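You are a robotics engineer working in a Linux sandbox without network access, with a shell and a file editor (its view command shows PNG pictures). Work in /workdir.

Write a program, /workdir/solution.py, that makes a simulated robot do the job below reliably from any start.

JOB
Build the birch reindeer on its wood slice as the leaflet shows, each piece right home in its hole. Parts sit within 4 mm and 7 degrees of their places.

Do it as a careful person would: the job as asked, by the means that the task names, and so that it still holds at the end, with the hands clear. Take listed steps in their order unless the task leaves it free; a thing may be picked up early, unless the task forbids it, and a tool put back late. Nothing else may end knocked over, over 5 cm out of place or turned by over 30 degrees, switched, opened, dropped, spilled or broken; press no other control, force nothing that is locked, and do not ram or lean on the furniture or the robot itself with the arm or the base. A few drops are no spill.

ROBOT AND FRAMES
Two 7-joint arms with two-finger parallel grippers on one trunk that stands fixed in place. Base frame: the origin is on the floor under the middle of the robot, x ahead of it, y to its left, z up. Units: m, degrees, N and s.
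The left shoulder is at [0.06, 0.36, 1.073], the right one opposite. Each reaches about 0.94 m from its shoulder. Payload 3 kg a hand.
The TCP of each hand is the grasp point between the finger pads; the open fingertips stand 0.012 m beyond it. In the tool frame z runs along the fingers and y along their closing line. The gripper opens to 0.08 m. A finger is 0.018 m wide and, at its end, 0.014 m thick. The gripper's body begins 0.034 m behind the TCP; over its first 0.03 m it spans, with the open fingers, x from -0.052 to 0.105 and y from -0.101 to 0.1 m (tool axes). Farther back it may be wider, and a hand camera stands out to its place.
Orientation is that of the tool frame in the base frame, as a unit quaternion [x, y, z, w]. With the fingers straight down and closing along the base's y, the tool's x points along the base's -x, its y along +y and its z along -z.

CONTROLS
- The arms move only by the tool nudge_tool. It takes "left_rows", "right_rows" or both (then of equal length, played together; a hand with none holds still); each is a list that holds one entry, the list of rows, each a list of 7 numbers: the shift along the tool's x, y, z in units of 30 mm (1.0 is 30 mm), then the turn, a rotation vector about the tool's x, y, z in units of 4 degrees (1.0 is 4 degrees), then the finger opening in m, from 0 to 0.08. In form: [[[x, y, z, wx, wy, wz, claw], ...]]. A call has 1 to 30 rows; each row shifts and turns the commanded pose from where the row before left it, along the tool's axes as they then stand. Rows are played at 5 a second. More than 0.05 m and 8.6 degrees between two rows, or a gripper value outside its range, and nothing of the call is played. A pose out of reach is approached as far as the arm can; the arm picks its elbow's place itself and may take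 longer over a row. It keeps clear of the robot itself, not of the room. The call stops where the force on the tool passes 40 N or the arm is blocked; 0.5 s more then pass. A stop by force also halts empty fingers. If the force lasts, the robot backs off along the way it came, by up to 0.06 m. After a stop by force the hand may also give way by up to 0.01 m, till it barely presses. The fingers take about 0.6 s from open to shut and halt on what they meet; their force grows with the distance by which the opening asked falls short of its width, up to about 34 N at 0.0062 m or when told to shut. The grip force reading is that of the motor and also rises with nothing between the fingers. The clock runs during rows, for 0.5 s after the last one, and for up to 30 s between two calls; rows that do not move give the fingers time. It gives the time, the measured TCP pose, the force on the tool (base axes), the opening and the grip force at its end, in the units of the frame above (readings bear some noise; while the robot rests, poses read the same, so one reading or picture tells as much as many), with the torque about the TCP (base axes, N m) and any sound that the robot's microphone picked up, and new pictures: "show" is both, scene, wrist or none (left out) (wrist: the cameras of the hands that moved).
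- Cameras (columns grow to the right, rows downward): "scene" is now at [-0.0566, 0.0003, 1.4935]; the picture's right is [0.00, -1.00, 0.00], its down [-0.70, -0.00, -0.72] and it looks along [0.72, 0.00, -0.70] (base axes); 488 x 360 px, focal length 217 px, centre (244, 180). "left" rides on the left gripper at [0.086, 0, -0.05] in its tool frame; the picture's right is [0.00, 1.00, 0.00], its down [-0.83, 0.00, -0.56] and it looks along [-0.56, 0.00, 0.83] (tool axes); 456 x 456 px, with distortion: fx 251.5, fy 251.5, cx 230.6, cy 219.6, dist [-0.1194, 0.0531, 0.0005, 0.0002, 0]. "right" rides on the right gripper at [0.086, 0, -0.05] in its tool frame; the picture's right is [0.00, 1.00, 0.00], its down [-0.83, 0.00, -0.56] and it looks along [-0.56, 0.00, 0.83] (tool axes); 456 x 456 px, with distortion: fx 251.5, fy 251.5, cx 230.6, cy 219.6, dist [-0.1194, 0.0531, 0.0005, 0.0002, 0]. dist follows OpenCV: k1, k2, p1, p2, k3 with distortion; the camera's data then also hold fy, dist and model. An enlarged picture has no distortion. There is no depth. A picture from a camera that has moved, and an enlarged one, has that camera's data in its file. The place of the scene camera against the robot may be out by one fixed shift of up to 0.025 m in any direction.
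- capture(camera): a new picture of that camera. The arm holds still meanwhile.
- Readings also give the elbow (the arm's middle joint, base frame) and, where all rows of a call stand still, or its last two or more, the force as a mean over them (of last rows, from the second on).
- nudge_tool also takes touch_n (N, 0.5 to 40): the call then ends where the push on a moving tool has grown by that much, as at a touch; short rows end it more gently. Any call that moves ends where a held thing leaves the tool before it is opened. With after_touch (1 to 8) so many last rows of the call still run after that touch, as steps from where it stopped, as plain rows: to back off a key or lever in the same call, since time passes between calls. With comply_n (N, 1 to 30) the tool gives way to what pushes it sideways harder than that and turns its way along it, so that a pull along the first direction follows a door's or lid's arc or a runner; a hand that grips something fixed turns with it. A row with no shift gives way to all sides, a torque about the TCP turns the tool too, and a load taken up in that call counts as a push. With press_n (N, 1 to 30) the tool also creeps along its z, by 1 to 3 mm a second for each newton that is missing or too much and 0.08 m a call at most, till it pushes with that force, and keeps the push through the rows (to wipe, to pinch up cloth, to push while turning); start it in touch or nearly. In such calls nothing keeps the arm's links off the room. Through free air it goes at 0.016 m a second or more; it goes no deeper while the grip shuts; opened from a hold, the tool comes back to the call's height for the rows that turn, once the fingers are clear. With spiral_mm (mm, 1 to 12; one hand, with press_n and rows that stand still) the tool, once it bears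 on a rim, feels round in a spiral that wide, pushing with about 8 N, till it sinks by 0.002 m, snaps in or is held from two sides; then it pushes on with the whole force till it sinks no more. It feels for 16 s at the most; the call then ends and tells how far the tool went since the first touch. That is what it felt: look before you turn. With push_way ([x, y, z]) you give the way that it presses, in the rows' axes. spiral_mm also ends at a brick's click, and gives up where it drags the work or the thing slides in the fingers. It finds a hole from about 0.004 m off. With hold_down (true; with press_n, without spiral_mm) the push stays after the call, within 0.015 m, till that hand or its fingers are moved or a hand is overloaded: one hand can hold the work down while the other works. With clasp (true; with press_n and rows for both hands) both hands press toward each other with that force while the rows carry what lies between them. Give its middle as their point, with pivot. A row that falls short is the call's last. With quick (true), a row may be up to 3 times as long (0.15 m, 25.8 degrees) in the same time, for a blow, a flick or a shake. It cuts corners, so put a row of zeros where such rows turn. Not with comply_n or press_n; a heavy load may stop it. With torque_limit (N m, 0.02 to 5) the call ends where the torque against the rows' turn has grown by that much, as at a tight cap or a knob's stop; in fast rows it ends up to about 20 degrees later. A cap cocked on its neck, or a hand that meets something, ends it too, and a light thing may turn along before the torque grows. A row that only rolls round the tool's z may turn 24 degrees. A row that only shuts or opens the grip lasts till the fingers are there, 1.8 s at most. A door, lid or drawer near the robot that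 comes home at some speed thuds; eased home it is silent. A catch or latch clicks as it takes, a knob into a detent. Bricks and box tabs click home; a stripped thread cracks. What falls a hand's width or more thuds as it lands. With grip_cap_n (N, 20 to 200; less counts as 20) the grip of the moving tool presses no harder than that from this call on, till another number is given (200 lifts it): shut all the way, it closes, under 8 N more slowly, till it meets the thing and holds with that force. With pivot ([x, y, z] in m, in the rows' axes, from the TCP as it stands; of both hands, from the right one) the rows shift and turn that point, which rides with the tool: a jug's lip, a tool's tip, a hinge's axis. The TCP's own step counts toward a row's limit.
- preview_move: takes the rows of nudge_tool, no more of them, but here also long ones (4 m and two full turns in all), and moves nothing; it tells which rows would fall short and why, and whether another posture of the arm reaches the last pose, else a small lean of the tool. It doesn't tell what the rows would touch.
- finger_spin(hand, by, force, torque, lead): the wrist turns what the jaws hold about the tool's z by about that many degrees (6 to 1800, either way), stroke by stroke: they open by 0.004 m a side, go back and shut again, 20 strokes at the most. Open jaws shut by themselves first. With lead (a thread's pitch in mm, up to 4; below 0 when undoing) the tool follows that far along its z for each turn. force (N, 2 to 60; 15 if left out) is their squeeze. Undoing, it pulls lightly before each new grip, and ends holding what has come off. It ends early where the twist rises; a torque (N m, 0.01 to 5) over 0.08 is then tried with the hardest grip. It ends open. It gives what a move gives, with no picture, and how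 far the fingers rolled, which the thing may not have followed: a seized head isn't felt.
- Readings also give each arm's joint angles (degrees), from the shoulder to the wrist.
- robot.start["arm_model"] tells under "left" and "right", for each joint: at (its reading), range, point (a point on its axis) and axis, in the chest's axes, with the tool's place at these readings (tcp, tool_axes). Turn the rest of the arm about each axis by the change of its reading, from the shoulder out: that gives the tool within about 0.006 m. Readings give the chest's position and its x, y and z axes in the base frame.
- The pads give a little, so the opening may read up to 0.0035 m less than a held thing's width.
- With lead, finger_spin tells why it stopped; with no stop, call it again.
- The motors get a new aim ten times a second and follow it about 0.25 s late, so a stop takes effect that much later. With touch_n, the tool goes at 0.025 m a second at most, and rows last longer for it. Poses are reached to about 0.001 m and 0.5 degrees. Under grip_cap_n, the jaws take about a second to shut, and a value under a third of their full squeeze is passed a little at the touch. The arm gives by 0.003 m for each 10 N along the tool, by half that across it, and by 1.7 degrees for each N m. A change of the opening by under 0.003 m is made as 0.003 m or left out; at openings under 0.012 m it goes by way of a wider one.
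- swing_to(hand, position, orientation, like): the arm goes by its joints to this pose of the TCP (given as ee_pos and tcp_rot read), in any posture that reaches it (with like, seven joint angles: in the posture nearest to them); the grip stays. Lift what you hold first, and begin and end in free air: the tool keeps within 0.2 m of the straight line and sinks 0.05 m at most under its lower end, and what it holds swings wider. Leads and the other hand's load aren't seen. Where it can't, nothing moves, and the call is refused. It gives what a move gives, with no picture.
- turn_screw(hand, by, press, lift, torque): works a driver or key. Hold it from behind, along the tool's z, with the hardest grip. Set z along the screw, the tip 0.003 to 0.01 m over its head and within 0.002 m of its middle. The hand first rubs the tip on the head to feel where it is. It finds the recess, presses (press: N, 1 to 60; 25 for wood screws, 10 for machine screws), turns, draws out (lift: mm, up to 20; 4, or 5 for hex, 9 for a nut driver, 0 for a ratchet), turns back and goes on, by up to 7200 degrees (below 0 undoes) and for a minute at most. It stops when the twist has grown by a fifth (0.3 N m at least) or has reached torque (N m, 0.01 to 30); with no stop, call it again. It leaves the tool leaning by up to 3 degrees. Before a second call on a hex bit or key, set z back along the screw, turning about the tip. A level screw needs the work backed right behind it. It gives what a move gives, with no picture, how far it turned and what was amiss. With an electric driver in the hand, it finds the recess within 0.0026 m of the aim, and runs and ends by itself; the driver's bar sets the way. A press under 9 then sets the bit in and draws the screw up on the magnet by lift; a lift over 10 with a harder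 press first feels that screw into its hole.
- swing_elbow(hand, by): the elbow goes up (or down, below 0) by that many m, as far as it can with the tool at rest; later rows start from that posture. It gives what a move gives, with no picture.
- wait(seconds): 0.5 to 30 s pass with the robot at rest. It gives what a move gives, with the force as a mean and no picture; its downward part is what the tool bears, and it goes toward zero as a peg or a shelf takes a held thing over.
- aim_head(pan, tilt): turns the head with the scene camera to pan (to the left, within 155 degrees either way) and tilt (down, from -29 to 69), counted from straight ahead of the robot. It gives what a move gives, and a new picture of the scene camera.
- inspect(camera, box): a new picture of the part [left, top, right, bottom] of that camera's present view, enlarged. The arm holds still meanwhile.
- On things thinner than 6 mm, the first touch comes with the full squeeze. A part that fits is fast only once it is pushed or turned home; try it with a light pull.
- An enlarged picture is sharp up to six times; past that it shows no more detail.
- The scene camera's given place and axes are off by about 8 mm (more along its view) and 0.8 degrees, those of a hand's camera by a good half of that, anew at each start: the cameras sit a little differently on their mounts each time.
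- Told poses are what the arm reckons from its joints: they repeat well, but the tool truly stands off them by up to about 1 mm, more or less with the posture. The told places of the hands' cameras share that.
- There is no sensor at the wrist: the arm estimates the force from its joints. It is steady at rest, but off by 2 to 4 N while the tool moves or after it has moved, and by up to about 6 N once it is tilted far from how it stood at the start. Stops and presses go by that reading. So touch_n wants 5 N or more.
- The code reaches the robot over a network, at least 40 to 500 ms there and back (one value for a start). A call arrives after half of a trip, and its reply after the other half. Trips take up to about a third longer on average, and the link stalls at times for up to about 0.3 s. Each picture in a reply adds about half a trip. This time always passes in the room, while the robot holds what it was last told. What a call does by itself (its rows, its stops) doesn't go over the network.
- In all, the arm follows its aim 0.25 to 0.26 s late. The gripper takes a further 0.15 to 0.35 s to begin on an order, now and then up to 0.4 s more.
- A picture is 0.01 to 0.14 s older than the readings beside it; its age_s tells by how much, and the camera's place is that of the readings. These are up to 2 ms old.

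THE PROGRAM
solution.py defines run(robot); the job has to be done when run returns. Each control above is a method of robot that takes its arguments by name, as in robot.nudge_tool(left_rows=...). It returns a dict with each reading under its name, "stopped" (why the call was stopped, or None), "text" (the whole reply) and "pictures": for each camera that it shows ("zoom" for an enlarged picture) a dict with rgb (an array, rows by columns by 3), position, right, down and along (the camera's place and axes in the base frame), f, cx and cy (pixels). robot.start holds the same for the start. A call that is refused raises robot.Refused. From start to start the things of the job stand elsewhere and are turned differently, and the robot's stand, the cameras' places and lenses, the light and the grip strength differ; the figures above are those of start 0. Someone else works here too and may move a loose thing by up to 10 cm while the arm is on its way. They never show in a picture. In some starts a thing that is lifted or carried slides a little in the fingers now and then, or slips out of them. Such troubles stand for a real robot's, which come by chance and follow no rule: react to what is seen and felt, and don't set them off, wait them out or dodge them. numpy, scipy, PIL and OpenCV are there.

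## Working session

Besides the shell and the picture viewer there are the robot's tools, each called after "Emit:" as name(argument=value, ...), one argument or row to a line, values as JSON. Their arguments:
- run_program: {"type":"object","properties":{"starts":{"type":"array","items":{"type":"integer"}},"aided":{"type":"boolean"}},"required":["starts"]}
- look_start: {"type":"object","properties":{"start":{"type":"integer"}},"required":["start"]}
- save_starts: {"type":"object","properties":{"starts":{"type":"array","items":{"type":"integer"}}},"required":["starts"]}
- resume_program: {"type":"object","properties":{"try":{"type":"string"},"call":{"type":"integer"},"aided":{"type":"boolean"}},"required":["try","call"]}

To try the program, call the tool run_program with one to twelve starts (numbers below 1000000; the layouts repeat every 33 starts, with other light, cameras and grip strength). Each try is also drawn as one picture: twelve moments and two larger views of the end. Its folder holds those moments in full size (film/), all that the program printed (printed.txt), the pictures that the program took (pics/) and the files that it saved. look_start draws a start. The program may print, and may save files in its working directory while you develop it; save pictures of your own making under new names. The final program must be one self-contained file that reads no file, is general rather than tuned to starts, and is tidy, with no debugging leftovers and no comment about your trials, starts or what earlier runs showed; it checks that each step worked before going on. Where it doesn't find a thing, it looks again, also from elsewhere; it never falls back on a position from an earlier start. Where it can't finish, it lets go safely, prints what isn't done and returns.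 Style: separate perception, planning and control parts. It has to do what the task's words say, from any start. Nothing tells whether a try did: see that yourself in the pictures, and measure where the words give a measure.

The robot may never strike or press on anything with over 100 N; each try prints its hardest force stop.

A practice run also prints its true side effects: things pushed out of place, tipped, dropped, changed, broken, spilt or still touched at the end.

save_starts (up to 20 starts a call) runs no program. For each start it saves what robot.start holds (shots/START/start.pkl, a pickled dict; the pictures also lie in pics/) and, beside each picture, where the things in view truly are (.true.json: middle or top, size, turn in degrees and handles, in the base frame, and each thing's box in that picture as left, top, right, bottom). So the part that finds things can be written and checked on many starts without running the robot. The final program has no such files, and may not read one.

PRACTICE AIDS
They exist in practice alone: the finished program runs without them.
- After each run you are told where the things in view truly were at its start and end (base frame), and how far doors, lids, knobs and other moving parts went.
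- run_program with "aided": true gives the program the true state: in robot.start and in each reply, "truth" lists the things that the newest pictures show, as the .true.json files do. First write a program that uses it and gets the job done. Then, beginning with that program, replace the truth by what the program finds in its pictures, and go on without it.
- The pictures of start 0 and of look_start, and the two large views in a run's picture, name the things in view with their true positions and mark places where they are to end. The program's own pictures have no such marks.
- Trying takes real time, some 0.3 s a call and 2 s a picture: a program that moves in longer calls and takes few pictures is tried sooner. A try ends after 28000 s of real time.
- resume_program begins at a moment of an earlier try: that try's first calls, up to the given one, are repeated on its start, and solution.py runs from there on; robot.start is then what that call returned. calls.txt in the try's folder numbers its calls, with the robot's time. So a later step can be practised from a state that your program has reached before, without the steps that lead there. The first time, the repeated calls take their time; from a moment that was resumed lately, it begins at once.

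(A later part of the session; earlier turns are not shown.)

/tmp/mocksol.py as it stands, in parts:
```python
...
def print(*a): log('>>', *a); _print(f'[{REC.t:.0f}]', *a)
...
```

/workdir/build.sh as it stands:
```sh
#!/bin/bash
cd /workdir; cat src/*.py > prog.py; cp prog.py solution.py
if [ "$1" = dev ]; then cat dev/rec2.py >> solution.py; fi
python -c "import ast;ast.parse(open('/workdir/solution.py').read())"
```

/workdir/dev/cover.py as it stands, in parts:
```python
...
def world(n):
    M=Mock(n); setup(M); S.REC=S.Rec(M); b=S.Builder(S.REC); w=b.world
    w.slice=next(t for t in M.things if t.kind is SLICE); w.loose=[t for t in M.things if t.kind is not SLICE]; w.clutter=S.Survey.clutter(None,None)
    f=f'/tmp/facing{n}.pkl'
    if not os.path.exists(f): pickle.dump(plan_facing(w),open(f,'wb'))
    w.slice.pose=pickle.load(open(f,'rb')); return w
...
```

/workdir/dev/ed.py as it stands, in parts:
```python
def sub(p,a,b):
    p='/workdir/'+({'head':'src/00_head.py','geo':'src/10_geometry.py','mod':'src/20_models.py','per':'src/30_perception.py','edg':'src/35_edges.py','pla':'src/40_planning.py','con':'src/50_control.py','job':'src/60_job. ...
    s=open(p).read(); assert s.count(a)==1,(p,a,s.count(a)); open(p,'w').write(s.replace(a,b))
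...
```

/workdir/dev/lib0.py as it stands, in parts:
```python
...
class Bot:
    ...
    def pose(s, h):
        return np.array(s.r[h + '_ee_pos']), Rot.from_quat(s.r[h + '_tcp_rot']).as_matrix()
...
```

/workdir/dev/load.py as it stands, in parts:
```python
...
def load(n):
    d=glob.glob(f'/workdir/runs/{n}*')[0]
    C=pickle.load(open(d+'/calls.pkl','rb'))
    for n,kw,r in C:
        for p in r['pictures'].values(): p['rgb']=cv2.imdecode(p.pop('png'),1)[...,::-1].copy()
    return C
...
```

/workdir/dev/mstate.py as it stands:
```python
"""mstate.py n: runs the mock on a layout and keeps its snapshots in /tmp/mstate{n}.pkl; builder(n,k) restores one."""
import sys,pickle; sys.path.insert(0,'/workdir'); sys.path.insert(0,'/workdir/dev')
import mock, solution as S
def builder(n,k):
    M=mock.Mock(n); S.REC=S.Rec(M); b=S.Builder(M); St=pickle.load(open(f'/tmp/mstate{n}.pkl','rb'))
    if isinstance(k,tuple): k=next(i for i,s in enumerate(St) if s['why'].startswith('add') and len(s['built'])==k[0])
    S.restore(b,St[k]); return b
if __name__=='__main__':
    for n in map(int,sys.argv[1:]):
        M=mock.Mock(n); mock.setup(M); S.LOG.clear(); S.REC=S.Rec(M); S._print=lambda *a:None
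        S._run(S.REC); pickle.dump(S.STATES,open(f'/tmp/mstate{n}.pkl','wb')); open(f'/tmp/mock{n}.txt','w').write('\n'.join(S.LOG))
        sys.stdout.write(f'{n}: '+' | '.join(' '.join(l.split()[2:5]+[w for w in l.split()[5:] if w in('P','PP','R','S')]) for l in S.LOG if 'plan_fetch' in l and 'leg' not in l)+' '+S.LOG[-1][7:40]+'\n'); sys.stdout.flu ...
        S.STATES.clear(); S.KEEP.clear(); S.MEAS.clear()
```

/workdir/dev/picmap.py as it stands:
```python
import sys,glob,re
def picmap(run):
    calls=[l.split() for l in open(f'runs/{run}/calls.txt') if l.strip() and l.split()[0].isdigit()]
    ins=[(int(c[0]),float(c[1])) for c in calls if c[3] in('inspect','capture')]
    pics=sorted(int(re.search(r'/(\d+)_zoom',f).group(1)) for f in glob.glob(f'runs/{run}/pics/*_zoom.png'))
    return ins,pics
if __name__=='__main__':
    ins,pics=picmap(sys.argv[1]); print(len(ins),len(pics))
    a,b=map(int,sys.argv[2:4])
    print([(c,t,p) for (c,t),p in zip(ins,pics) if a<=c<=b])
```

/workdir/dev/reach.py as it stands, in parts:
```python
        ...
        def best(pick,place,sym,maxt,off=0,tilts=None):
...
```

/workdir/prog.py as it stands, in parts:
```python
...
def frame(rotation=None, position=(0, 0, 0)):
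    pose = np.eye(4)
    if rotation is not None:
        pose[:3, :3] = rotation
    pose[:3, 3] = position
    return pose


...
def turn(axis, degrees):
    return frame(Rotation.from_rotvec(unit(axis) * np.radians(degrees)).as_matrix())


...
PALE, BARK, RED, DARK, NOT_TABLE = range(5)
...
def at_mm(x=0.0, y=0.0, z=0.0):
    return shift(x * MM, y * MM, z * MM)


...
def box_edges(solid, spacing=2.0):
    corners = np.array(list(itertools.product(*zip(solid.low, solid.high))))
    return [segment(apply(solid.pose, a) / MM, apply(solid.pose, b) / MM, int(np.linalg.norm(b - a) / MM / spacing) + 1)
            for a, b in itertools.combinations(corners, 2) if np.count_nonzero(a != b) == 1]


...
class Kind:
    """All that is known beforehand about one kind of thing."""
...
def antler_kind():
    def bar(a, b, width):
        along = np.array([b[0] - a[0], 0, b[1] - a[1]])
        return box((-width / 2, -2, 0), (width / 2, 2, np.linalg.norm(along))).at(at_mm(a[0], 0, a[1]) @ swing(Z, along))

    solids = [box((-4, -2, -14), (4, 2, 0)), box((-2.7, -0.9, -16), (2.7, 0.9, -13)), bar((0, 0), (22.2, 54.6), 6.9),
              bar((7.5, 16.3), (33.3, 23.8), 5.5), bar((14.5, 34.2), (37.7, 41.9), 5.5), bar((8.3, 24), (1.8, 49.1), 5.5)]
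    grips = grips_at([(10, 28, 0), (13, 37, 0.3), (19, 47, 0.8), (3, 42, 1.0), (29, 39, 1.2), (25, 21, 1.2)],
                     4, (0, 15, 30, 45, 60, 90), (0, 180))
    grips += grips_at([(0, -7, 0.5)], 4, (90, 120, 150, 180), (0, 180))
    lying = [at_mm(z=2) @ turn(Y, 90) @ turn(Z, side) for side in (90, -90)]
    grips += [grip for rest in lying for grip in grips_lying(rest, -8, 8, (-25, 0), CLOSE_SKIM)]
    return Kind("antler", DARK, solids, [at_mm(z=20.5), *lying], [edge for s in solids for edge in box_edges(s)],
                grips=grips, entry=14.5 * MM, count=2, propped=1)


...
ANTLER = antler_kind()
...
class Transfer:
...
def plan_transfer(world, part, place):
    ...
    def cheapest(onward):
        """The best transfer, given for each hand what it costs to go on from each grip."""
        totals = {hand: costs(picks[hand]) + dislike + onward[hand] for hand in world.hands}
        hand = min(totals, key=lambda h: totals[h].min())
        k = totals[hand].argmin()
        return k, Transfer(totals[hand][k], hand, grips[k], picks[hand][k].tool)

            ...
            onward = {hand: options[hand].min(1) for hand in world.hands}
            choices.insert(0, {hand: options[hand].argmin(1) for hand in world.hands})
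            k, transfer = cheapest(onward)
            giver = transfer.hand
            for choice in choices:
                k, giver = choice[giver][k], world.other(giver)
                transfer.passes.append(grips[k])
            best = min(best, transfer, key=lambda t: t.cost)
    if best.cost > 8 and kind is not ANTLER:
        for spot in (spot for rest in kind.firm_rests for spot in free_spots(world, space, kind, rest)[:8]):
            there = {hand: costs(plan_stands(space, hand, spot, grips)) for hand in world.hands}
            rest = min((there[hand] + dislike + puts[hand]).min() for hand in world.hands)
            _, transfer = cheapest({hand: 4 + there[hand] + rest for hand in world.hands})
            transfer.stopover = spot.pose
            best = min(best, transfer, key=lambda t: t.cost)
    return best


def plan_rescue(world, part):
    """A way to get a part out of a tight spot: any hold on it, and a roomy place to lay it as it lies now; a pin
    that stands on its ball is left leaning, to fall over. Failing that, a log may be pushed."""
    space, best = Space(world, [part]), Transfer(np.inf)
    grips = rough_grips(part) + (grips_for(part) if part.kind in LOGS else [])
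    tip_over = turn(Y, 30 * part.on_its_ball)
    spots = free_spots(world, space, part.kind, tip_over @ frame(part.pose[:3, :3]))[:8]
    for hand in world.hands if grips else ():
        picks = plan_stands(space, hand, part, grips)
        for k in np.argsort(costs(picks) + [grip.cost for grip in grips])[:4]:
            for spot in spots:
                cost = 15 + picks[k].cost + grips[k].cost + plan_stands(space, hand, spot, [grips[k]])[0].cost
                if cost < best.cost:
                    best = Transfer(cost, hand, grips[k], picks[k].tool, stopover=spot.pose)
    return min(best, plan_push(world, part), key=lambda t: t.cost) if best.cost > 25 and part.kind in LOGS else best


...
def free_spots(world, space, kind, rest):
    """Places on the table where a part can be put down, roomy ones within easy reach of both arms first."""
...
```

```bash
cd /workdir && cat dev/ed.py && python - <<'E'
import sys; sys.path.insert(0,'dev')
from ed import *
sub('mod','''    return Kind("antler", DARK, solids, [at_mm(z=20.5), *lying], [edge for s in solids for edge in box_edges(s)],''',
'''    on_edge = at_mm(z=12.4) @ turn(Y, 49.8)
    return Kind("antler", DARK, solids, [at_mm(z=20.5), on_edge, *lying], [edge for s in solids for edge in box_edges(s)],''')
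sub('pla','''    if best.cost > 8 and kind is not ANTLER:
''','''    detour = 12 if kind is ANTLER else 4
    if best.cost > detour + 4:
''')
sub('pla','''cheapest({hand: 4 + there[hand] + rest for hand in world.hands})''','''cheapest({hand: detour + there[hand] + rest for hand in world.hands})''')
sub('pla','''    that stands on its ball is left leaning, to fall over. Failing that, a log may be pushed."""''','''    that stands on its ball is left leaning, to fall over, and an upright antler on its edge. Failing that, a log may
    be pushed."""''')
sub('pla','''    tip_over = turn(Y, 30 * part.on_its_ball)
    spots = free_spots(world, space, part.kind, tip_over @ frame(part.pose[:3, :3]))[:8]
''','''    rest = ANTLER.firm_rests[0] if part.kind is ANTLER and part.pose[2, 2] > 0.9 else part.pose
    spots = free_spots(world, space, part.kind, turn(Y, 30 * part.on_its_ball) @ frame(rest[:3, :3]))[:8]
''')
E
cat runs/046_start225/printed.txt | tail -24; python dev/picmap.py 046_start225 1 3000 | cut -c1-50; ls runs/046_start225/film
```

```text
def sub(p,a,b):
    p='/workdir/'+({'head':'src/00_head.py','geo':'src/10_geometry.py','mod':'src/20_models.py','per':'src/30_perception.py','edg':'src/35_edges.py','pla':'src/40_planning.py','con':'src/50_control.py','job':'src/60_job.py','rec':'dev/rec2.py'}.get(p,p))
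    s=open(p).read(); assert s.count(a)==1,(p,a,s.count(a)); open(p,'w').write(s.replace(a,b))
def between(p,a,z,b):
    """replace from the start of a up to (not including) z"""
    p='/workdir/'+({'head':'src/00_head.py','geo':'src/10_geometry.py','mod':'src/20_models.py','per':'src/30_perception.py','edg':'src/35_edges.py','pla':'src/40_planning.py','con':'src/50_control.py','job':'src/60_job.py','rec':'dev/rec2.py'}.get(p,p))
    s=open(p).read(); assert s.count(a)==1,(p,a,s.count(a)); i=s.index(a); j=s.index(z,i+len(a)) if z else len(s); open(p,'w').write(s[:i]+b+s[j:])
Setback: the leg is no longer in the left hand.
The leg is in.
The leg is in.
The leg is in.
The leg is in.
The body is in.
Setback: the neck is no longer in the left hand.
The neck is in.
Setback: the tail is no longer in the right hand.
Setback: no way was found to bring the tail to its place.
Setback: the tail is not where it was.
Setback: no way was found to bring the tail to its place.
Setback: the tail is not where it was.
Setback: the tail is not where it was.
Setback: the tail is not where it was.
Setback: the tail is not where it was.
Setback: the tail is not where it was.
Setback: the tail is not where it was.
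Setback: the tail is not where it was.
Setback: the tail is not where it was.
Not done: tail, collar, head, antler, antler, nose
252 252
[(6, 7.9, 7), (9, 10.8, 10), (13, 17.7, 15), (16, 
00_0s.png
01_53s.png
02_102s.png
03_197s.png
04_323s.png
05_509s.png
06_706s.png
07_928s.png
08_1143s.png
09_1409s.png
10_1742s.png
11_2091s.png
```

View /workdir/runs/046_start225/film.png

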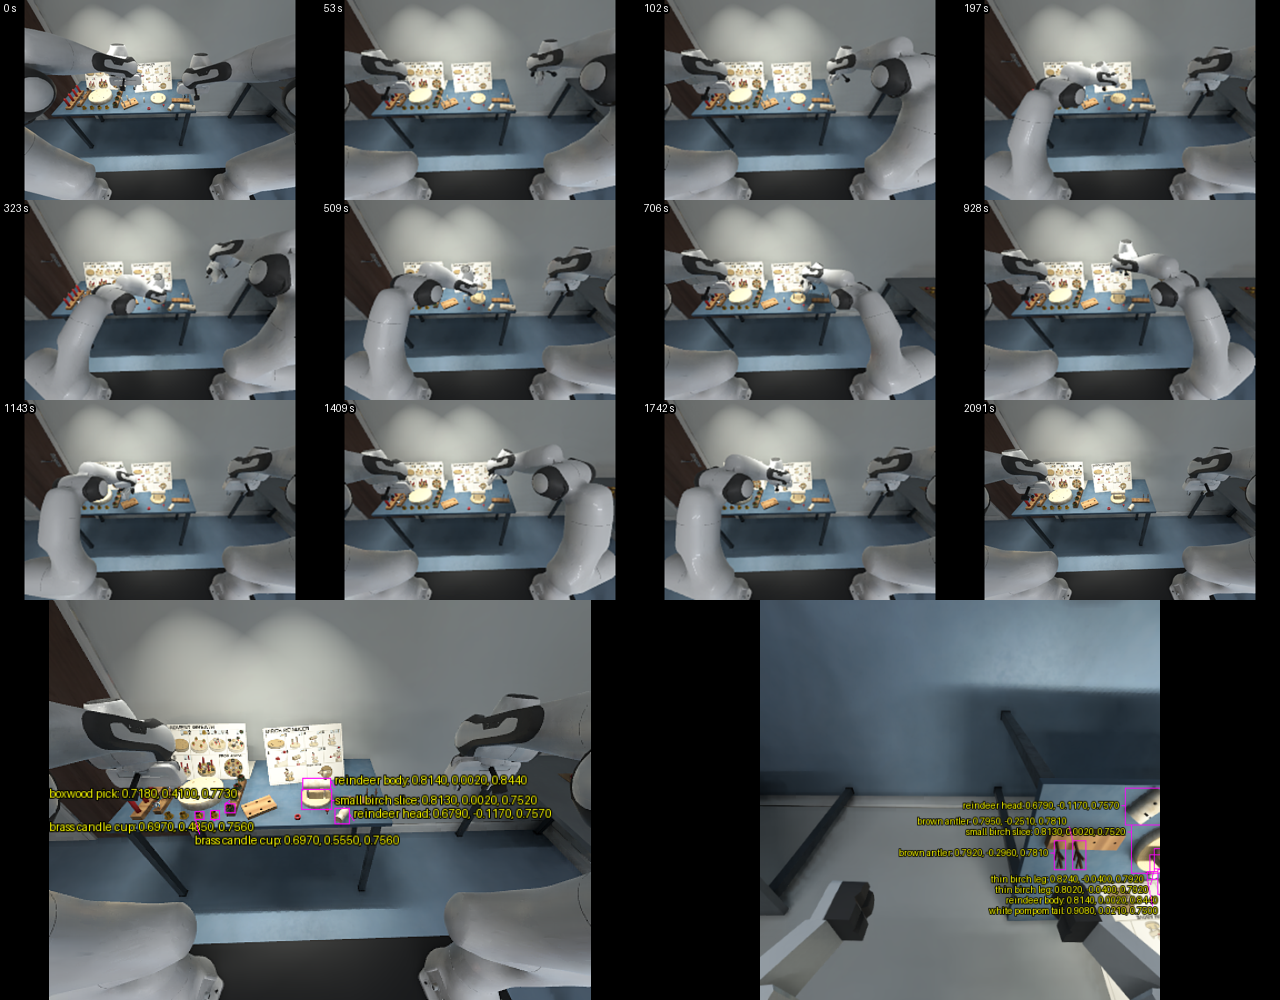

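```bash
cd /workdir && export OMP_NUM_THREADS=1 && ./build.sh dev && cat src/50_control.py && grep -n -i -E "refus" runs/046_start214/calls.txt | head; cat runs/046_start214/printed.txt | tail -16 | cut -c1-200; python dev/mstate.py 28
```

```text
# ======================================================================================
# Control
# ======================================================================================

class Rig:
    """Moves the hands and takes their pictures, and keeps what is known of them up to date."""

    def __init__(self, robot):
        self.robot, start = robot, robot.start
        chest = frame(np.array(start["chest axes"]).T, start["chest position"])
        self.hands = []
        for name in ("left", "right"):
            picture = start["pictures"][name]
            lens = picture["f"], np.array([picture["cx"], picture["cy"]]), len(picture["rgb"])
            self.hands.append(Hand(name, Arm(start["arm_model"][name], chest), lens, CAMERA_MOUNT))
        self.note(start)
        self.aim = {hand: hand.tool for hand in self.hands}         # the commanded poses
        self.claw = {hand: FULLY_OPEN for hand in self.hands}       # the commanded openings

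    def note(self, reply):
        for hand in self.hands:
            hand.tool = frame(Rotation.from_quat(reply[f"{hand.name}_tcp_rot"]).as_matrix(), reply[f"{hand.name}_ee_pos"])
            hand.joints = np.radians(reply[f"{hand.name}_joint angles"])
            hand.opening = max(0.0, reply[f"{hand.name}_width"])

    def order(self, hand, goal, control, /, **arguments):
        """Has one of the robot's controls take a hand to a goal. Any stop is a Trouble, and so is a lost load."""
        try:
            reply = control(**arguments)
        except self.robot.Refused as reason:
            raise Refusal(f"a move of the {hand.name} hand was refused: {reason}") from None
        self.note(reply)
        short = "out of reach" in reply["text"]
        self.aim[hand] = hand.tool if short or reply["stopped"] else goal
        if hand.load and hand.opening < 2 * MM:
            name, hand.load = hand.load.kind.name, None
            raise Trouble(f"the {name} is no longer in the {hand.name} hand")
        if reply["stopped"]:
            raise Trouble(f"the {hand.name} hand was stopped: {reply['stopped']}")
        if short:
            raise NoRoute(f"the {hand.name} hand fell short of its goal")

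    def play(self, hand, poses, rest=0, **options):
        """Leads a hand through poses and lets it rest for so many rows."""
        poses = list(poses) + list(poses[-1:]) * rest
        for first in range(0, len(poses), 30):
            path = [self.aim[hand]] + poses[first:first + 30]
            steps = [difference(a, b) for a, b in zip(path, path[1:])]
            rows = [[*(step[:3] / 0.03).tolist(), *(np.degrees(step[3:]) / 4).tolist(), float(self.claw[hand])]
                    for step in steps]
            self.order(hand, path[-1], self.robot.nudge_tool, **{f"{hand.name}_rows": [rows]}, **options)

    def follow(self, hand, route):
        """Goes along a route. It crosses by the joints, so that the forearm is where the plan has left room for it."""
        self.play(hand, route.up)
        for pose, joints in route.across:
            self.order(hand, pose, self.robot.swing_to, hand=hand.name, position=pose[:3, 3].tolist(),
                       orientation=Rotation.from_matrix(pose[:3, :3]).as_quat().tolist(), like=np.degrees(joints).tolist())
            planned, actual = hand.arm.spines(np.array([joints, hand.joints]))
            if np.linalg.norm(planned - actual, axis=1).max() > 40 * MM:
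                raise NoRoute(f"the {hand.name} arm does not take the planned posture")
        self.play(hand, route.down or [self.aim[hand]], rest=3)

    def glide(self, hand, goal, stride, rest=0, **options):
        self.play(hand, line(self.aim[hand], goal, stride, 4.0), rest, **options)

    def push(self, hand, offset, stride, rest=0):
        self.glide(hand, moved(self.aim[hand], offset), stride, rest)

    def home_in(self, hand, goal, point, way, halts, **options):
        """Comes to a goal along a way, with halts at these distances before it. At each it takes out what
        friction in the joints leaves of an error, as judged at a point that rides with the tool. Gives the miss."""
        bias, lever = np.zeros(3), apply(inverse(goal), point)
        for halt in (*halts, 0.0):
            target = moved(goal, -halt * way)
            self.glide(hand, moved(target, bias), 5 * MM, **options)
            miss = apply(target, lever) - apply(hand.tool, lever)
            bias = np.clip(bias + 0.75 * miss, -3 * MM, 3 * MM)
        return np.linalg.norm(miss)

    def set_fingers(self, hand, opening):
        if abs(self.claw[hand] - opening) > 0.1 * MM or opening > hand.opening + 2 * MM:
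            self.claw[hand] = opening
            self.play(hand, [self.aim[hand]])

    def picture(self, hand, box):
        zoom = self.robot.inspect(camera=hand.name, box=[int(side) for side in box])["pictures"]["zoom"]
        solids = hand.solids(hand.tool)[:-1] + [s for h in self.hands if h is not hand for s in h.solids(h.tool)]
        return View(zoom["rgb"].astype(np.float32), zoom["f"], np.array([zoom["cx"], zoom["cy"]]) - 0.5,
                    hand.tool, hand.mount, solids)

    def wide_picture(self, hand):
        """All that a hand's camera sees beyond the fingers."""
        _, (middle, _), width = hand.lens
        side = 3 * width // 4
        return self.picture(hand, [middle - side // 2, 0, middle - side // 2 + side, side])

    def close_up(self, hand, points, margin):
        """An enlarged picture of these points and a margin around them."""
        focal, _, width = hand.lens
        pixels, depth = hand.outlook(hand.tool).project(points)
        low, high = np.clip([pixels.min(0), pixels.max(0)], 0, width)
        side = int(np.clip((high - low).max() + 2 * margin * focal / np.median(depth), width / 6 + 1, width))
        corner = np.clip((low + high - side) / 2, 0, width - side).astype(int)
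        return self.picture(hand, [*corner, *(corner + side)])
The tail is in.
The collar is in.
The head is in.
The antler is in.
Setback: a move of the left hand was refused: it found no way there; nothing moved.
Setback: the slice and what stands on it are not to be seen where they were.
Setback: the slice and what stands on it are not to be seen where they were.
Setback: a move of the left hand was refused: it found no way there; nothing moved.
Setback: a move of the left hand was refused: it found no way there; nothing moved.
Setback: a move of the left hand was refused: it found no way there; nothing moved.
Setback: a move of the left hand was refused: it found no way there; nothing moved.
Setback: a move of the left hand was refused: it found no way there; nothing moved.
Setback: a move of the left hand was refused: it found no way there; nothing moved.
The antler is in.
The nose is in.
The reindeer is built, and every piece was seen in its place.
28: neck left 0.1 | tail right 0.3 | collar left 0.1 | head left 0.1 | antler right 11.0 P | antler right 12.9 S | antler left 0.3 | nose left 1.0 >> The reindeer is built, and eve
```

```bash
cd /workdir && export OMP_NUM_THREADS=1 && mkdir -p /tmp/mk && cp solution.py /tmp/mk/solution.py && cat > /tmp/mk/go.sh <<'E'
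cd /workdir
for n in "$@"; do python -c "
import sys; sys.path.insert(0,'/tmp/mk'); import solution; sys.argv=['x','$n']; import runpy; runpy.run_path('/workdir/dev/mstate.py',run_name='__main__')"; done
E
(nohup bash /tmp/mk/go.sh $(seq 0 32) > /tmp/mk/all.txt 2>&1 &); echo started
```

```text
started
```

Emit:
run_program(
  starts=[214,226,230],
  aided=true,
)

```text
start 214: the program ran to its end; ended at 2675 s after 1606 calls; force stops 0; side effects: none; picture: runs/047_start214/film.png
truly, at the start (base frame, m): small birch slice middle [0.806, 0.137, 0.752], turned 83.0 degrees; thin birch leg middle [0.638, 0.469, 0.788], turned -88.0 degrees; thin birch leg middle [0.698, 0.471, 0.788], turned -88.0 degrees; thin birch leg middle [0.64, 0.414, 0.788], turned -88.0 degrees; thin birch leg middle [0.7, 0.416, 0.788], turned -88.0 degrees; reindeer body middle [0.853, -0.081, 0.761], turned 104.0 degrees; thick birch neck middle [0.691, 0.07, 0.77], turned 123.0 degrees; red collar ring middle [0.643, 0.029, 0.747], turned -68.0 degrees; reindeer head middle [0.822, 0.303, 0.757], turned 61.0 degrees; brown antler middle [0.772, -0.126, 0.781], turned 7.0 degrees; brown antler middle [0.767, -0.081, 0.781], turned 7.0 degrees; red nose middle [0.704, 0.257, 0.758], turned 130.0 degrees; white pompom tail middle [0.676, 0.134, 0.76], turned 164.0 degrees; antler block middle [0.746, -0.056, 0.75], turned 7.0 degrees; leg block middle [0.67, 0.415, 0.75], turned -88.0 degrees; boxwood pick middle [0.668, 0.56, 0.773], turned -90.0 degrees
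truly, at the end (base frame, m): small birch slice middle [0.806, 0.137, 0.752], turned 83.0 degrees; thin birch leg middle [0.822, 0.177, 0.792], turned 83.0 degrees; thin birch leg middle [0.789, 0.097, 0.792], turned 173.0 degrees; thin birch leg middle [0.811, 0.094, 0.792], turned -19.0 degrees; thin birch leg middle [0.8, 0.18, 0.792], turned -15.0 degrees; reindeer body middle [0.805, 0.137, 0.844], turned 83.0 degrees; thick birch neck middle [0.8, 0.092, 0.878], turned 128.0 degrees; red collar ring middle [0.801, 0.093, 0.873], turned 91.0 degrees; reindeer head middle [0.797, 0.075, 0.909], turned 83.0 degrees; brown antler middle [0.894, -0.102, 0.77], turned -169.0 degrees; brown antler middle [0.823, 0.078, 0.947], turned -7.0 degrees; red nose middle [0.704, 0.257, 0.758], turned 130.0 degrees; white pompom tail middle [0.812, 0.191, 0.868], turned 172.0 degrees; boxwood pick middle [0.668, 0.56, 0.773], turned -90.0 degrees; leg block middle [0.669, 0.415, 0.75], turned -88.0 degrees; brass candle cup middle [0.647, 0.635, 0.756], turned -90.0 degrees
[301] Setback: the leg is no longer in the left hand.
[443] The leg is in.
[501] The leg is in.
[560] The leg is in.
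[667] The leg is in.
[832] The body is in.
[887] The neck is in.
[948] The tail is in.
[1016] The collar is in.
[1046] Setback: the head is no longer in the left hand.
[1191] The head is in.
[1259] The antler is in.
[1290] Setback: a move of the left hand was refused: it found no way there; nothing moved.
[1334] Setback: the antler cannot be put in as it is held.
[1386] Setback: the antler cannot be put in as it is held.
[1538] Setback: a move of the left hand was refused: it found no way there; nothing moved.
[1679] Setback: a move of the left hand was refused: it found no way there; nothing moved.
[1816] Setback: a move of the left hand was refused: it found no way there; nothing moved.
[1956] Setback: a move of the left hand was refused: it found no way there; nothing moved.
[2102] Setback: a move of the right hand was refused: it found no way there; nothing moved.
[2246] Setback: a move of the right hand was refused: it found no way there; nothing moved.
[2376] Setback: a move of the right hand was refused: it found no way there; nothing moved.
[2517] Setback: a move of the right hand was refused: it found no way there; nothing moved.
[2650] Setback: a move of the right hand was refused: it found no way there; nothing moved.
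[2675] Not done: antler, nose
real 2339s cpu 389s calls 1577 pics 293

start 226: the program ran to its end; ended at 2226 s after 1272 calls; force stops 0; side effects: rd antler0 on the floor; picture: runs/047_start226/film.png
truly, at the start (base frame, m): small birch slice middle [0.782, 0.066, 0.752], turned 88.0 degrees; thin birch leg middle [0.795, 0.348, 0.788], turned -92.0 degrees; thin birch leg middle [0.855, 0.346, 0.788], turned -92.0 degrees; thin birch leg middle [0.793, 0.293, 0.788], turned -92.0 degrees; thin birch leg middle [0.853, 0.291, 0.788], turned -92.0 degrees; reindeer body middle [0.66, -0.257, 0.761], turned -86.0 degrees; thick birch neck middle [0.748, 0.207, 0.77], turned -179.0 degrees; red collar ring middle [0.685, 0.225, 0.747], turned 43.0 degrees; reindeer head middle [0.645, 0.01, 0.757], turned -51.0 degrees; brown antler middle [0.875, -0.308, 0.781], turned 1.0 degrees; brown antler middle [0.874, -0.263, 0.781], turned 1.0 degrees; red nose middle [0.676, -0.131, 0.758], turned 22.0 degrees; white pompom tail middle [0.795, -0.275, 0.76], turned -116.0 degrees; tall red candle middle [0.67, 0.84, 0.801], turned -90.0 degrees; silver ball pick middle [0.695, 0.762, 0.773], turned -90.0 degrees; brass candle cup middle [0.647, 0.625, 0.756], turned -90.0 degrees
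truly, at the end (base frame, m): small birch slice middle [0.782, 0.066, 0.752], turned 87.0 degrees; thin birch leg middle [0.769, 0.025, 0.792], turned -171.0 degrees; thin birch leg middle [0.791, 0.024, 0.792], turned -170.0 degrees; thin birch leg middle [0.773, 0.109, 0.792], turned -93.0 degrees; thin birch leg middle [0.795, 0.108, 0.792], turned -123.0 degrees; reindeer body middle [0.782, 0.067, 0.844], turned -93.0 degrees; thick birch neck middle [0.785, 0.112, 0.878], turned -168.0 degrees; red collar ring middle [0.784, 0.112, 0.873], turned 20.0 degrees; reindeer head middle [0.786, 0.129, 0.909], turned -93.0 degrees; brown antler middle [0.601, -0.36, 0.002], turned 72.0 degrees; red nose middle [0.676, -0.131, 0.758], turned 22.0 degrees; boxwood pick middle [0.668, 0.41, 0.773], turned -90.0 degrees; brass candle cup middle [0.647, 0.485, 0.756], turned -90.0 degrees; brass candle cup middle [0.647, 0.555, 0.756], turned -90.0 degrees; brass candle cup middle [0.647, 0.625, 0.756], turned -90.0 degrees; boxwood pick middle [0.746, 0.41, 0.773], turned -90.0 degrees
[244] The leg is in.
[296] The leg is in.
[351] The leg is in.
[405] The leg is in.
[458] The body is in.
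[514] The neck is in.
[583] The tail is in.
[601] Setback: the collar is not where it was.
[735] The collar is in.
[788] The head is in.
[896] The antler is in.
[984] Setback: the antler is no longer in the left hand.
[1087] Setback: the antler is not where it was.
[1203] Setback: no way was found to bring the antler to its place.
[1310] Setback: the antler is not where it was.
[1426] Setback: no way was found to bring the antler to its place.
[1532] Setback: no way was found to bring the antler to its place.
[1653] Setback: no way was found to bring the antler to its place.
[1757] Setback: no way was found to bring the antler to its place.
[1880] Setback: no way was found to bring the antler to its place.
[1980] Setback: no way was found to bring the antler to its place.
[2100] Setback: no way was found to bring the antler to its place.
[2212] Setback: no way was found to bring the antler to its place.
[2226] Not done: antler, nose
real 2008s cpu 490s calls 1273 pics 271

start 230: the program ran to its end; ended at 1137 s after 648 calls; force stops 0; side effects: none; picture: runs/047_start230/film.png
truly, at the start (base frame, m): small birch slice middle [0.737, -0.029, 0.752], turned -87.0 degrees; thin birch leg middle [0.656, 0.339, 0.788], turned -106.0 degrees; thin birch leg middle [0.714, 0.322, 0.788], turned -106.0 degrees; thin birch leg middle [0.641, 0.286, 0.788], turned -106.0 degrees; thin birch leg middle [0.699, 0.269, 0.788], turned -106.0 degrees; reindeer body middle [0.611, -0.234, 0.761], turned -101.0 degrees; thick birch neck middle [0.771, 0.273, 0.77], turned 14.0 degrees; red collar ring middle [0.585, 0.019, 0.747], turned 99.0 degrees; reindeer head middle [0.598, -0.064, 0.757], turned -137.0 degrees; brown antler middle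 [0.74, -0.292, 0.781], turned 2.0 degrees; brown antler middle [0.738, -0.247, 0.781], turned 2.0 degrees; red nose middle [0.728, 0.104, 0.758], turned 107.0 degrees; white pompom tail middle [0.826, -0.204, 0.76], turned 53.0 degrees; leg block middle [0.67, 0.277, 0.75], turned -106.0 degrees; antler block middle [0.719, -0.22, 0.75], turned 2.0 degrees; boxwood pick middle [0.618, 0.41, 0.773], turned -90.0 degrees
truly, at the end (base frame, m): small birch slice middle [0.737, -0.029, 0.752], turned -87.0 degrees; thin birch leg middle [0.729, -0.071, 0.792], turned -42.0 degrees; thin birch leg middle [0.746, 0.013, 0.792], turned -72.0 degrees; thin birch leg middle [0.75, -0.07, 0.792], turned 48.0 degrees; thin birch leg middle [0.724, 0.012, 0.792], turned -117.0 degrees; reindeer body middle [0.737, -0.029, 0.844], turned -87.0 degrees; thick birch neck middle [0.734, 0.016, 0.878], turned 31.0 degrees; red collar ring middle [0.735, 0.015, 0.873], turned -152.0 degrees; reindeer head middle [0.733, 0.031, 0.91], turned -86.0 degrees; brown antler middle [0.707, 0.02, 0.947], turned -176.0 degrees; brown antler middle [0.759, 0.023, 0.948], turned 3.0 degrees; red nose middle [0.731, 0.07, 0.903], turned 11.0 degrees; white pompom tail middle [0.74, -0.083, 0.868], turned 72.0 degrees; boxwood pick middle [0.618, 0.41, 0.773], turned -90.0 degrees; brass candle cup middle [0.597, 0.485, 0.756], turned -90.0 degrees; brass candle cup middle [0.597, 0.555, 0.756], turned -90.0 degrees
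[255] The leg is in.
[322] The leg is in.
[391] The leg is in.
[462] The leg is in.
[525] The body is in.
[592] The neck is in.
[670] The tail is in.
[744] The collar is in.
[808] The head is in.
[891] The antler is in.
[1011] The antler is in.
[1100] The nose is in.
[1137] The reindeer is built, and every piece was seen in its place.
real 1125s cpu 149s calls 649 pics 121
```

```bash
cd /workdir && grep -n "The antler is in" runs/047_start226/log.txt; awk '$1>=895 && $1<=990' runs/047_start226/log.txt | cut -c1-170; echo ------; awk '$1>=1258 && $1<=1545' runs/047_start214/log.txt | grep -v -E "measure #.*(leg|SEATED|slice)|check " | cut -c1-190 | head -60
```

```text
300: 896.4 >> The antler is in.
 896.4 measure #105 antler SEATED x2 sup 0.68 n417 d [ 0.2  0.3 -0.3] [ 0.5  0.8 -0.4] 
 896.4 check antler proud -0.3 twist -0.4 sway [ 0. -0.] 
 896.4 >> The antler is in.
 896.4 -- S24 call 602 add antler
 896.4 plan_fetch antler right 12.9 tilt 15 grip [10.  0. 28.] S (4.3s)
 920.8 measure #106 antler STANDING x2 sup 0.66 n332 d [0.2 0.1 1.1] [ 0.   0.1 -1.6] 
 920.8 measure #107 antler STANDING x2 sup 0.47 n523 d [ 8.  -0.8  0. ] [ 0.2  0.3 -1.9] 
 926.7 home_in miss [-0.77  0.94 -0.1 ] 0.33 
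 927.8 take width 4.0 
 929.6 -- S25 call 621 put_down
 940.9 side_views eye-tip [array([-171.,  156.,  130.])] 
 940.9 measure #108 antler LOAD x2 sup 0.70 n185 d [-1.8 -0.2 -0.4] [ 0.   0.1 -0.3] 
 949.2 home_in miss [-0.07  0.4   0.42] 0.20 
 950.3 glide at [ 0.1  0.4 -2.2] lag [-0.1  0.5  0.7] F [0.6, -1.2, 3.1] w 4.0 
 954.2 plan_fetch antler left 0.3 tilt 35 grip [10.  0. 28.]  
 973.0 measure #109 antler STANDING x2 sup 0.79 n531 d [ 0.7  1.9 -0. ] [-0.6  0.1 -0.6] 
 978.7 home_in miss [ 0.17 -0.07 -0.03] 0.22 
 979.9 take width 4.0 
 981.4 -- S26 call 658 put_in antler
 981.4 plan_peek [ 0.05  2.62 13.75] tilt 19 
 984.5    !! 659 ['heard: thud', 'stopped in row 10 (left hand): the held thing left the tool; the commanded pose is now the measured one']
 984.5 >> Setback: the antler is no longer in the left hand.
 984.5 -- S27 call 659 take_stock
 985.8    !! 660 ['heard: thud']
 986.6    !! 661 ['heard: thud']
------
1258.7 >> The antler is in.
1258.7 -- S29 call 772 add antler
1258.7 plan_fetch antler left 10.1 tilt 60 grip [ 3.  0. 42.] P 
1276.6 measure #153 antler STANDING x2 sup 0.62 n344 d [1.  2.7 1.6] [ 0.   0.2 -0.1] 
1276.6 measure #154 antler STANDING x2 sup 0.27 n324 d [-4.3  2.2 -0.2] [0.1 0.7 0.3] 
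1276.6 measure #155 antler FALLEN x2 sup 0.62 n344 d [0.8 2.5 1.9] [-0.1  0.3 -0.1] 
1276.6 measure #156 antler FALLEN x2 sup 0.44 n424 d [-4.1  1.5 -1.9] [-0.7  2.3 -0.4] 
1283.4 home_in miss [-0.18  0.46  0.16] 0.28 
1284.6 take width 3.3 
1286.4 -- S30 call 789 pass_on
1290.2 >> Setback: a move of the left hand was refused: it found no way there; nothing moved.
1290.2 -- S31 call 790 take_stock
1318.9 find slice[805 138 763]21 
1318.9 plan_review [array([ 0.06, -0.26,  0.24]), array([-0.17, -0.03,  0.42])] 
1334.4 measure #168 head WOBBLE x2 sup 0.70 n444 d [-0.4  0.2 -0. ] [ 0.6 -0.2  0.8] 
1334.4 -- S32 call 814 add antler
1334.4 -- S33 call 814 put_in antler
1334.4 >> Setback: the antler cannot be put in as it is held.
1334.4 -- S34 call 814 take_stock
1370.3 find slice[807 137 763]19 
1370.3 plan_review [array([-0.17, -0.15,  0.3 ]), array([ 0.06, -0.2 ,  0.32])] 
1386.1 measure #181 head WOBBLE x2 sup 0.85 n468 d [-0.4  0.5  0.1] [-0.3  0.5 -0.5] 
1386.1 -- S35 call 840 add antler
1386.1 -- S36 call 840 put_in antler
1386.1 >> Setback: the antler cannot be put in as it is held.
1386.1 -- S37 call 840 take_stock
1396.2 -- S38 call 843 put_down
1411.5 side_views eye-tip [array([ 191., -201.,  226.])] 
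1411.5 measure #183 antler LOAD x2 sup 0.59 n282 d [-2.9  0.2  0. ] [-0.2 -0.4 -0.2] 
1411.5 measure #184 antler SLID x2 sup 0.60 n280 d [-2.9  0.2  0.1] [-0.3 -0.3 -0.3] 
1411.5 measure #185 antler SLID x2 sup 0.60 n280 d [-9.   0.2 -9.2] [ -0.4 -15.3  -0.2] 
1411.5 measure #186 antler SLID x2 sup 0.59 n282 d [ 0.6  0.1 10.5] [-0.3 14.6 -0.3] 
1411.5 measure #187 antler SLID x2 sup 0.24 n285 d [-3.6 -0.1  3. ] [-0.9 11.1  0.3] 
1411.5 measure #188 antler SLID x2 sup 0.29 n342 d [ 7.1 -0.4 12.3] [ 0.3 13.5  0.4] 
1411.5 measure #189 antler SLID x2 sup 0.20 n322 d [-3.7 -0.   5. ] [ 0.2  5.6 -0.3] 
1411.5 measure #190 antler SLID x2 sup 0.22 n201 d [ 2.2 -0.1 -1.2] [-0.7 -4.2  0.2] 
1411.5 measure #191 antler SLID x2 sup 0.59 n280 d [ 4.9  0.2 -4.4] [-0.3 -0.3 -0.3] 
1411.5 measure #192 antler SLID x2 sup 0.59 n282 d [12.7  0.2 -9. ] [-0.3 -0.4 -0.2] 
1423.7 home_in miss [0.42 0.51 0.72] 0.22 
1427.3 glide at [ -0.4   0.4 -18.4] lag [-0.2  0.5  0.6] F [-1.9, -0.5, 1.5] w 3.3 
1484.1 find slice[805 137 763]91 
1484.1 plan_review [array([-0.25,  0.07,  0.25]), array([-0.12, -0.21,  0.29])] (1.7s)
1500.9 measure #204 head WOBBLE x2 sup 0.84 n402 d [-0.1 -0.3  0.7] [-0.1  0.   0.3] 
1500.9 find antler block[746 -58 759]-172 leg block[668 415 759]92 nose[703 256 766]0 antler[ 755 -127  760]7 (3.1s)
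1500.9 -- S39 call 907 add antler
1500.9 plan_fetch antler left 10.1 tilt 60 grip [ 3.  0. 42.] P 
1524.9 measure #206 antler STANDING x2 sup 0.67 n336 d [1.5 2.2 0.7] [0.  0.1 1.1] 
1524.9 measure #207 antler STANDING x2 sup 0.42 n446 d [2.6 3.4 0. ] [0.3 0.1 1.7] 
1530.9 home_in miss [-0.05 -0.07 -0.68] 0.08 
1532.1 take width 3.5 
1533.9 -- S40 call 924 pass_on
1537.7 >> Setback: a move of the left hand was refused: it found no way there; nothing moved.
1537.7 -- S41 call 925 take_stock
1537.7 -- S42 call 925 put_down
```

```bash
cd /workdir && python - <<'E'
import pickle,numpy as np
np.set_printoptions(precision=3,suppress=True,linewidth=200)
C=pickle.load(open('runs/047_start226/calls.pkl','rb'))
for i in range(654,662):
    n,kw,r=C[i]; print(i,n,r['t'],np.array(r['left_ee_pos']),r['left_width'],r['left_grip_force'],len(kw.get('left_rows',[[]])[0]))
print(np.array(C[659][1]['left_rows'][0])[[0,5,9,-1]]); print(C[659][2]['text'][:700])
C=pickle.load(open('runs/047_start214/calls.pkl','rb'))
for i in range(787,793):
    n,kw,r=C[i]; print(i,n,r['t'],np.array(r['left_ee_pos']),np.array(r['left_joint angles']),np.array(r['right_ee_pos']))
E
cat /tmp/mk/all.txt
```

```text
654 nudge_tool 977.0 [0.621 0.039 0.769] 0.0156 0.1 11
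655 nudge_tool 977.9 [0.621 0.042 0.765] 0.0156 0.1 2
656 nudge_tool 978.7 [0.621 0.044 0.762] 0.0156 0.0 1
657 nudge_tool 979.9 [0.621 0.044 0.762] 0.004 34.4 1
658 nudge_tool 981.4 [0.622 0.044 0.793] 0.004 34.3 5
659 nudge_tool 984.5 [0.621 0.044 1.033] 0.0 27.1 10
660 nudge_tool 985.8 [0.621 0.044 1.033] 0.0798 0.2 1
661 nudge_tool 986.6 [0.621 0.044 1.048] 0.0798 0.1 1
[[ 0.462 -0.008 -0.687 -0.048 -0.024  0.002  0.   ]
 [ 0.448  0.001 -0.661  0.     0.     0.     0.   ]
 [ 0.448  0.001 -0.661  0.    -0.    -0.     0.   ]
 [ 0.448  0.001 -0.661  0.    -0.    -0.     0.   ]]
t: 984.5
left_ee_pos: [0.6211, 0.0444, 1.0329]
left_tcp_rot: [0.68, 0.672, 0.209, -0.206]
left_ft_force: [1.5, -0.1, 0.6]
left_wrist_torque: [-0.12, 0.12, 0.19]
left_width: 0.0
left_grip_force: 27.1
left_joint angles: [39.9, 31.9, -3.0, 79.2, -25.3, 90.6, -48.8]
left_elbow: [0.2441, 0.2111, 1.2978]
right_ee_pos: [0.5002, -0.504, 1.0597]
right_tcp_rot: [-0.002, 1.0, -0.001, 0.0]
right_ft_force: [1.2, -0.4, 1.2]
right_wrist_torque: [-0.02, 0.35, 0.13]
right_width: 0.0799
right_grip_force: 0.0
right_joint angles: [-16.3, -13.6, -1.7, 135.6, -0.6, 58.1, -17.9]
right_elbow: [0.0649, -0.364, 1.4001]
left joints allow a turn about the tool's z of: [170.0, -210.0]
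chest position: [-0.0001, 0.0, 1.07
787 nudge_tool 1283.4 [ 0.758 -0.125  0.803] [ 44.4  69.6  -9.7  58.7 -77.8  35.4 -66.6] [ 0.5   -0.504  1.06 ]
788 nudge_tool 1284.6 [ 0.758 -0.125  0.804] [ 44.4  69.6  -9.8  58.7 -77.9  35.4 -66.5] [ 0.5   -0.504  1.06 ]
789 nudge_tool 1286.4 [ 0.758 -0.126  0.833] [ 44.5  65.7  -9.5  61.8 -77.3  35.6 -67.9] [ 0.5   -0.504  1.06 ]
790 nudge_tool 1290.2 [ 0.758 -0.125  1.108] [ 41.5  41.4  -2.5  67.9 -64.2  44.  -93.3] [ 0.5   -0.504  1.06 ]
791 swing_to 1292.5 [0.756 0.043 1.049] [ 31.2  26.9  -3.5  97.5 -93.2  35.1 -66.1] [ 0.5   -0.504  1.06 ]
792 swing_to 1294.1 [0.65  0.185 0.964] [  19.1   12.4   -1.4  126.7 -124.1   27.   -39. ] [ 0.5   -0.504  1.06 ]
0: body left 0.2 | neck right 0.2 | tail right 0.9 | collar right 0.4 | head right 1.3 | antler right 0.7 | antler right 0.2 | nose right 1.3 >> The reindeer is built, and eve
1: body right 3.8 | neck right 0.2 | tail left 0.0 | collar left 0.4 | head right 0.0 | antler right 0.5 | antler right 0.0 | nose right 1.3 >> The reindeer is built, and eve
2: body left 0.0 | neck left 0.0 | tail left 0.6 | collar left 0.0 | head left 1.8 | antler right 0.5 | antler right 0.0 | nose right 1.0 >> The reindeer is built, and eve
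3: body left 0.0 | neck left 0.3 | tail left 0.2 | collar left 0.0 | head left 0.0 | antler right 0.6 | antler right 0.2 | nose right 1.6 >> The reindeer is built, and eve
4: body left 0.0 | neck left 0.0 | tail left 0.0 | collar left 0.0 | head left 4.2 | antler right 10.1 P | antler left 14.4 PP | nose left 1.0 >> The reindeer is built, and eve
5: neck left 0.0 | tail left 0.2 | collar left 0.1 | head left 1.2 | antler right 0.7 | antler right 0.0 | nose right 1.9 >> The reindeer is built, and eve
6: body right 0.0 | neck left 0.0 | tail right 0.0 | collar left 1.0 | head left 0.7 | antler right 1.1 | antler right 0.4 | nose right 13.0 S | nose left 3.8 >> The reindeer is built, and eve
7: body right 3.4 | neck left 3.6 | tail right 0.9 | collar right 0.4 | head right 0.5 | antler right 0.5 | antler right 0.1 | nose right 1.4 >> The reindeer is built, and eve
8: body right 0.2 | neck left 0.7 | tail right 1.8 | collar left 1.1 | head right 0.0 | antler right 0.6 | antler right 0.0 | nose right 1.1 >> The reindeer is built, and eve
9: body left 0.3 | neck left 0.0 | tail left 0.5 | collar left 0.0 | head left 0.0 | antler left 1.1 | antler left 2.3 | nose left 2.1 >> The reindeer is built, and eve
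10: body left 0.0 | neck left 0.0 | tail left 0.0 | collar left 0.0 | head left 0.1 | antler right 0.5 | antler right 0.0 | nose right 1.3 >> The reindeer is built, and eve
11: body right 0.5 | neck right 0.0 | tail left 0.2 | collar right 0.0 | head right 0.9 | antler right 0.5 | antler right 0.0 | nose right 1.1 >> The reindeer is built, and eve
12: body right 0.4 | neck left 0.0 | tail right 0.6 | collar left 0.0 | head left 1.0 | antler right 0.7 | antler right 0.0 | nose right 1.3 >> The reindeer is built, and eve
13: body right 5.7 | neck left 0.2 | tail right 2.5 | collar left 0.4 | head left 0.7 | antler right 1.0 | antler right 0.4 | nose right 1.4 >> The reindeer is built, and eve
14: body right 1.7 | neck left 0.2 | tail left 0.0 | collar left 0.4 | head right 1.2 | antler right 0.6 | antler right 0.0 | nose right 1.2 >> The reindeer is built, and eve
15: body left 0.5 | neck left 0.2 | tail left 0.3 | collar left 0.0 | head left 0.3 | antler right 0.8 | antler right 0.2 | nose right 1.3 >> The reindeer is built, and eve
16: body left 0.3 | neck left 0.2 | tail left 0.2 | collar left 0.4 | head left 2.2 | antler left 0.9 | antler left 10.1 P | nose left 2.2 >> The reindeer is built, and eve
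17: body left 0.3 | neck left 0.0 | tail right 0.6 | collar left 0.0 | head right 0.8 | antler right 0.9 | antler right 0.2 | nose right 1.1 >> The reindeer is built, and eve
18: body right 0.3 | neck left 0.2 | tail right 0.1 | collar right 0.0 | head right 0.0 | antler right 0.8 | antler right 0.3 | nose left 1.1 >> The reindeer is built, and eve
19: body left 0.8 | neck left 0.0 | tail left 0.4 | collar left 0.0 | head left 0.2 | antler left 0.7 | antler left 0.7 | nose left 0.9 >> The reindeer is built, and eve
20: body right 0.2 | neck left 0.0 | tail left 4.4 | collar left 0.4 | head left 0.1 | antler right 0.7 | antler right 0.0 | nose right 1.4 >> The reindeer is built, and eve
21: body left 0.1 | neck left 0.1 | tail right 0.3 | collar left 0.0 | head left 0.1 | antler right 2.0 | antler left 1.0 | nose left 1.0 >> The reindeer is built, and eve
22: body left 7.2 | neck left 0.2 | tail right 0.7 | collar left 0.1 | head left 0.2 | antler right 1.1 | antler right 0.3 | nose right 1.6 >> The reindeer is built, and eve
23: body right 2.0 | neck left 0.0 | tail right 0.2 | collar left 0.5 | head left 0.0 | antler right 0.5 | antler right 0.0 | nose right 1.5 >> The reindeer is built, and eve
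24: body right 0.2 | neck left 0.0 | tail right 0.2 | collar right 0.0 | head left 1.3 | antler right 1.2 | antler right 0.0 | nose left 1.3 >> The reindeer is built, and eve
25: body right 1.6 | neck right 0.3 | tail right 0.3 | collar right 0.1 | head right 1.0 | antler right 0.6 | antler right 0.0 | nose right 1.2 >> The reindeer is built, and eve
26: body right 0.5 | neck right 0.4 | tail left 0.4 | collar left 0.8 | head right 0.1 | antler right 0.6 | antler right 0.1 | nose right 1.2 >> The reindeer is built, and eve
27: body right 2.9 | neck left 0.6 | tail right 3.8 | collar right 0.5 | head right 1.5 | antler right 0.7 | antler right 1.2 | nose right 1.2 >> The reindeer is built, and eve
28: neck left 0.1 | tail right 0.3 | collar left 0.1 | head left 0.1 | antler right 11.0 P | antler right 12.9 S | antler left 0.3 | nose left 1.0 >> The reindeer is built, and eve
29: body left 3.6 | neck left 0.0 | tail left 2.2 | collar left 0.0 | head left 0.0 | antler right 1.8 | antler right 1.3 | nose right 3.0 >> The reindeer is built, and eve
30: body right 0.1 | neck left 0.0 | tail left 0.2 | collar right 0.0 | head left 0.1 | antler right 0.5 | antler right 0.0 | nose right 1.3 >> The reindeer is built, and eve
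```

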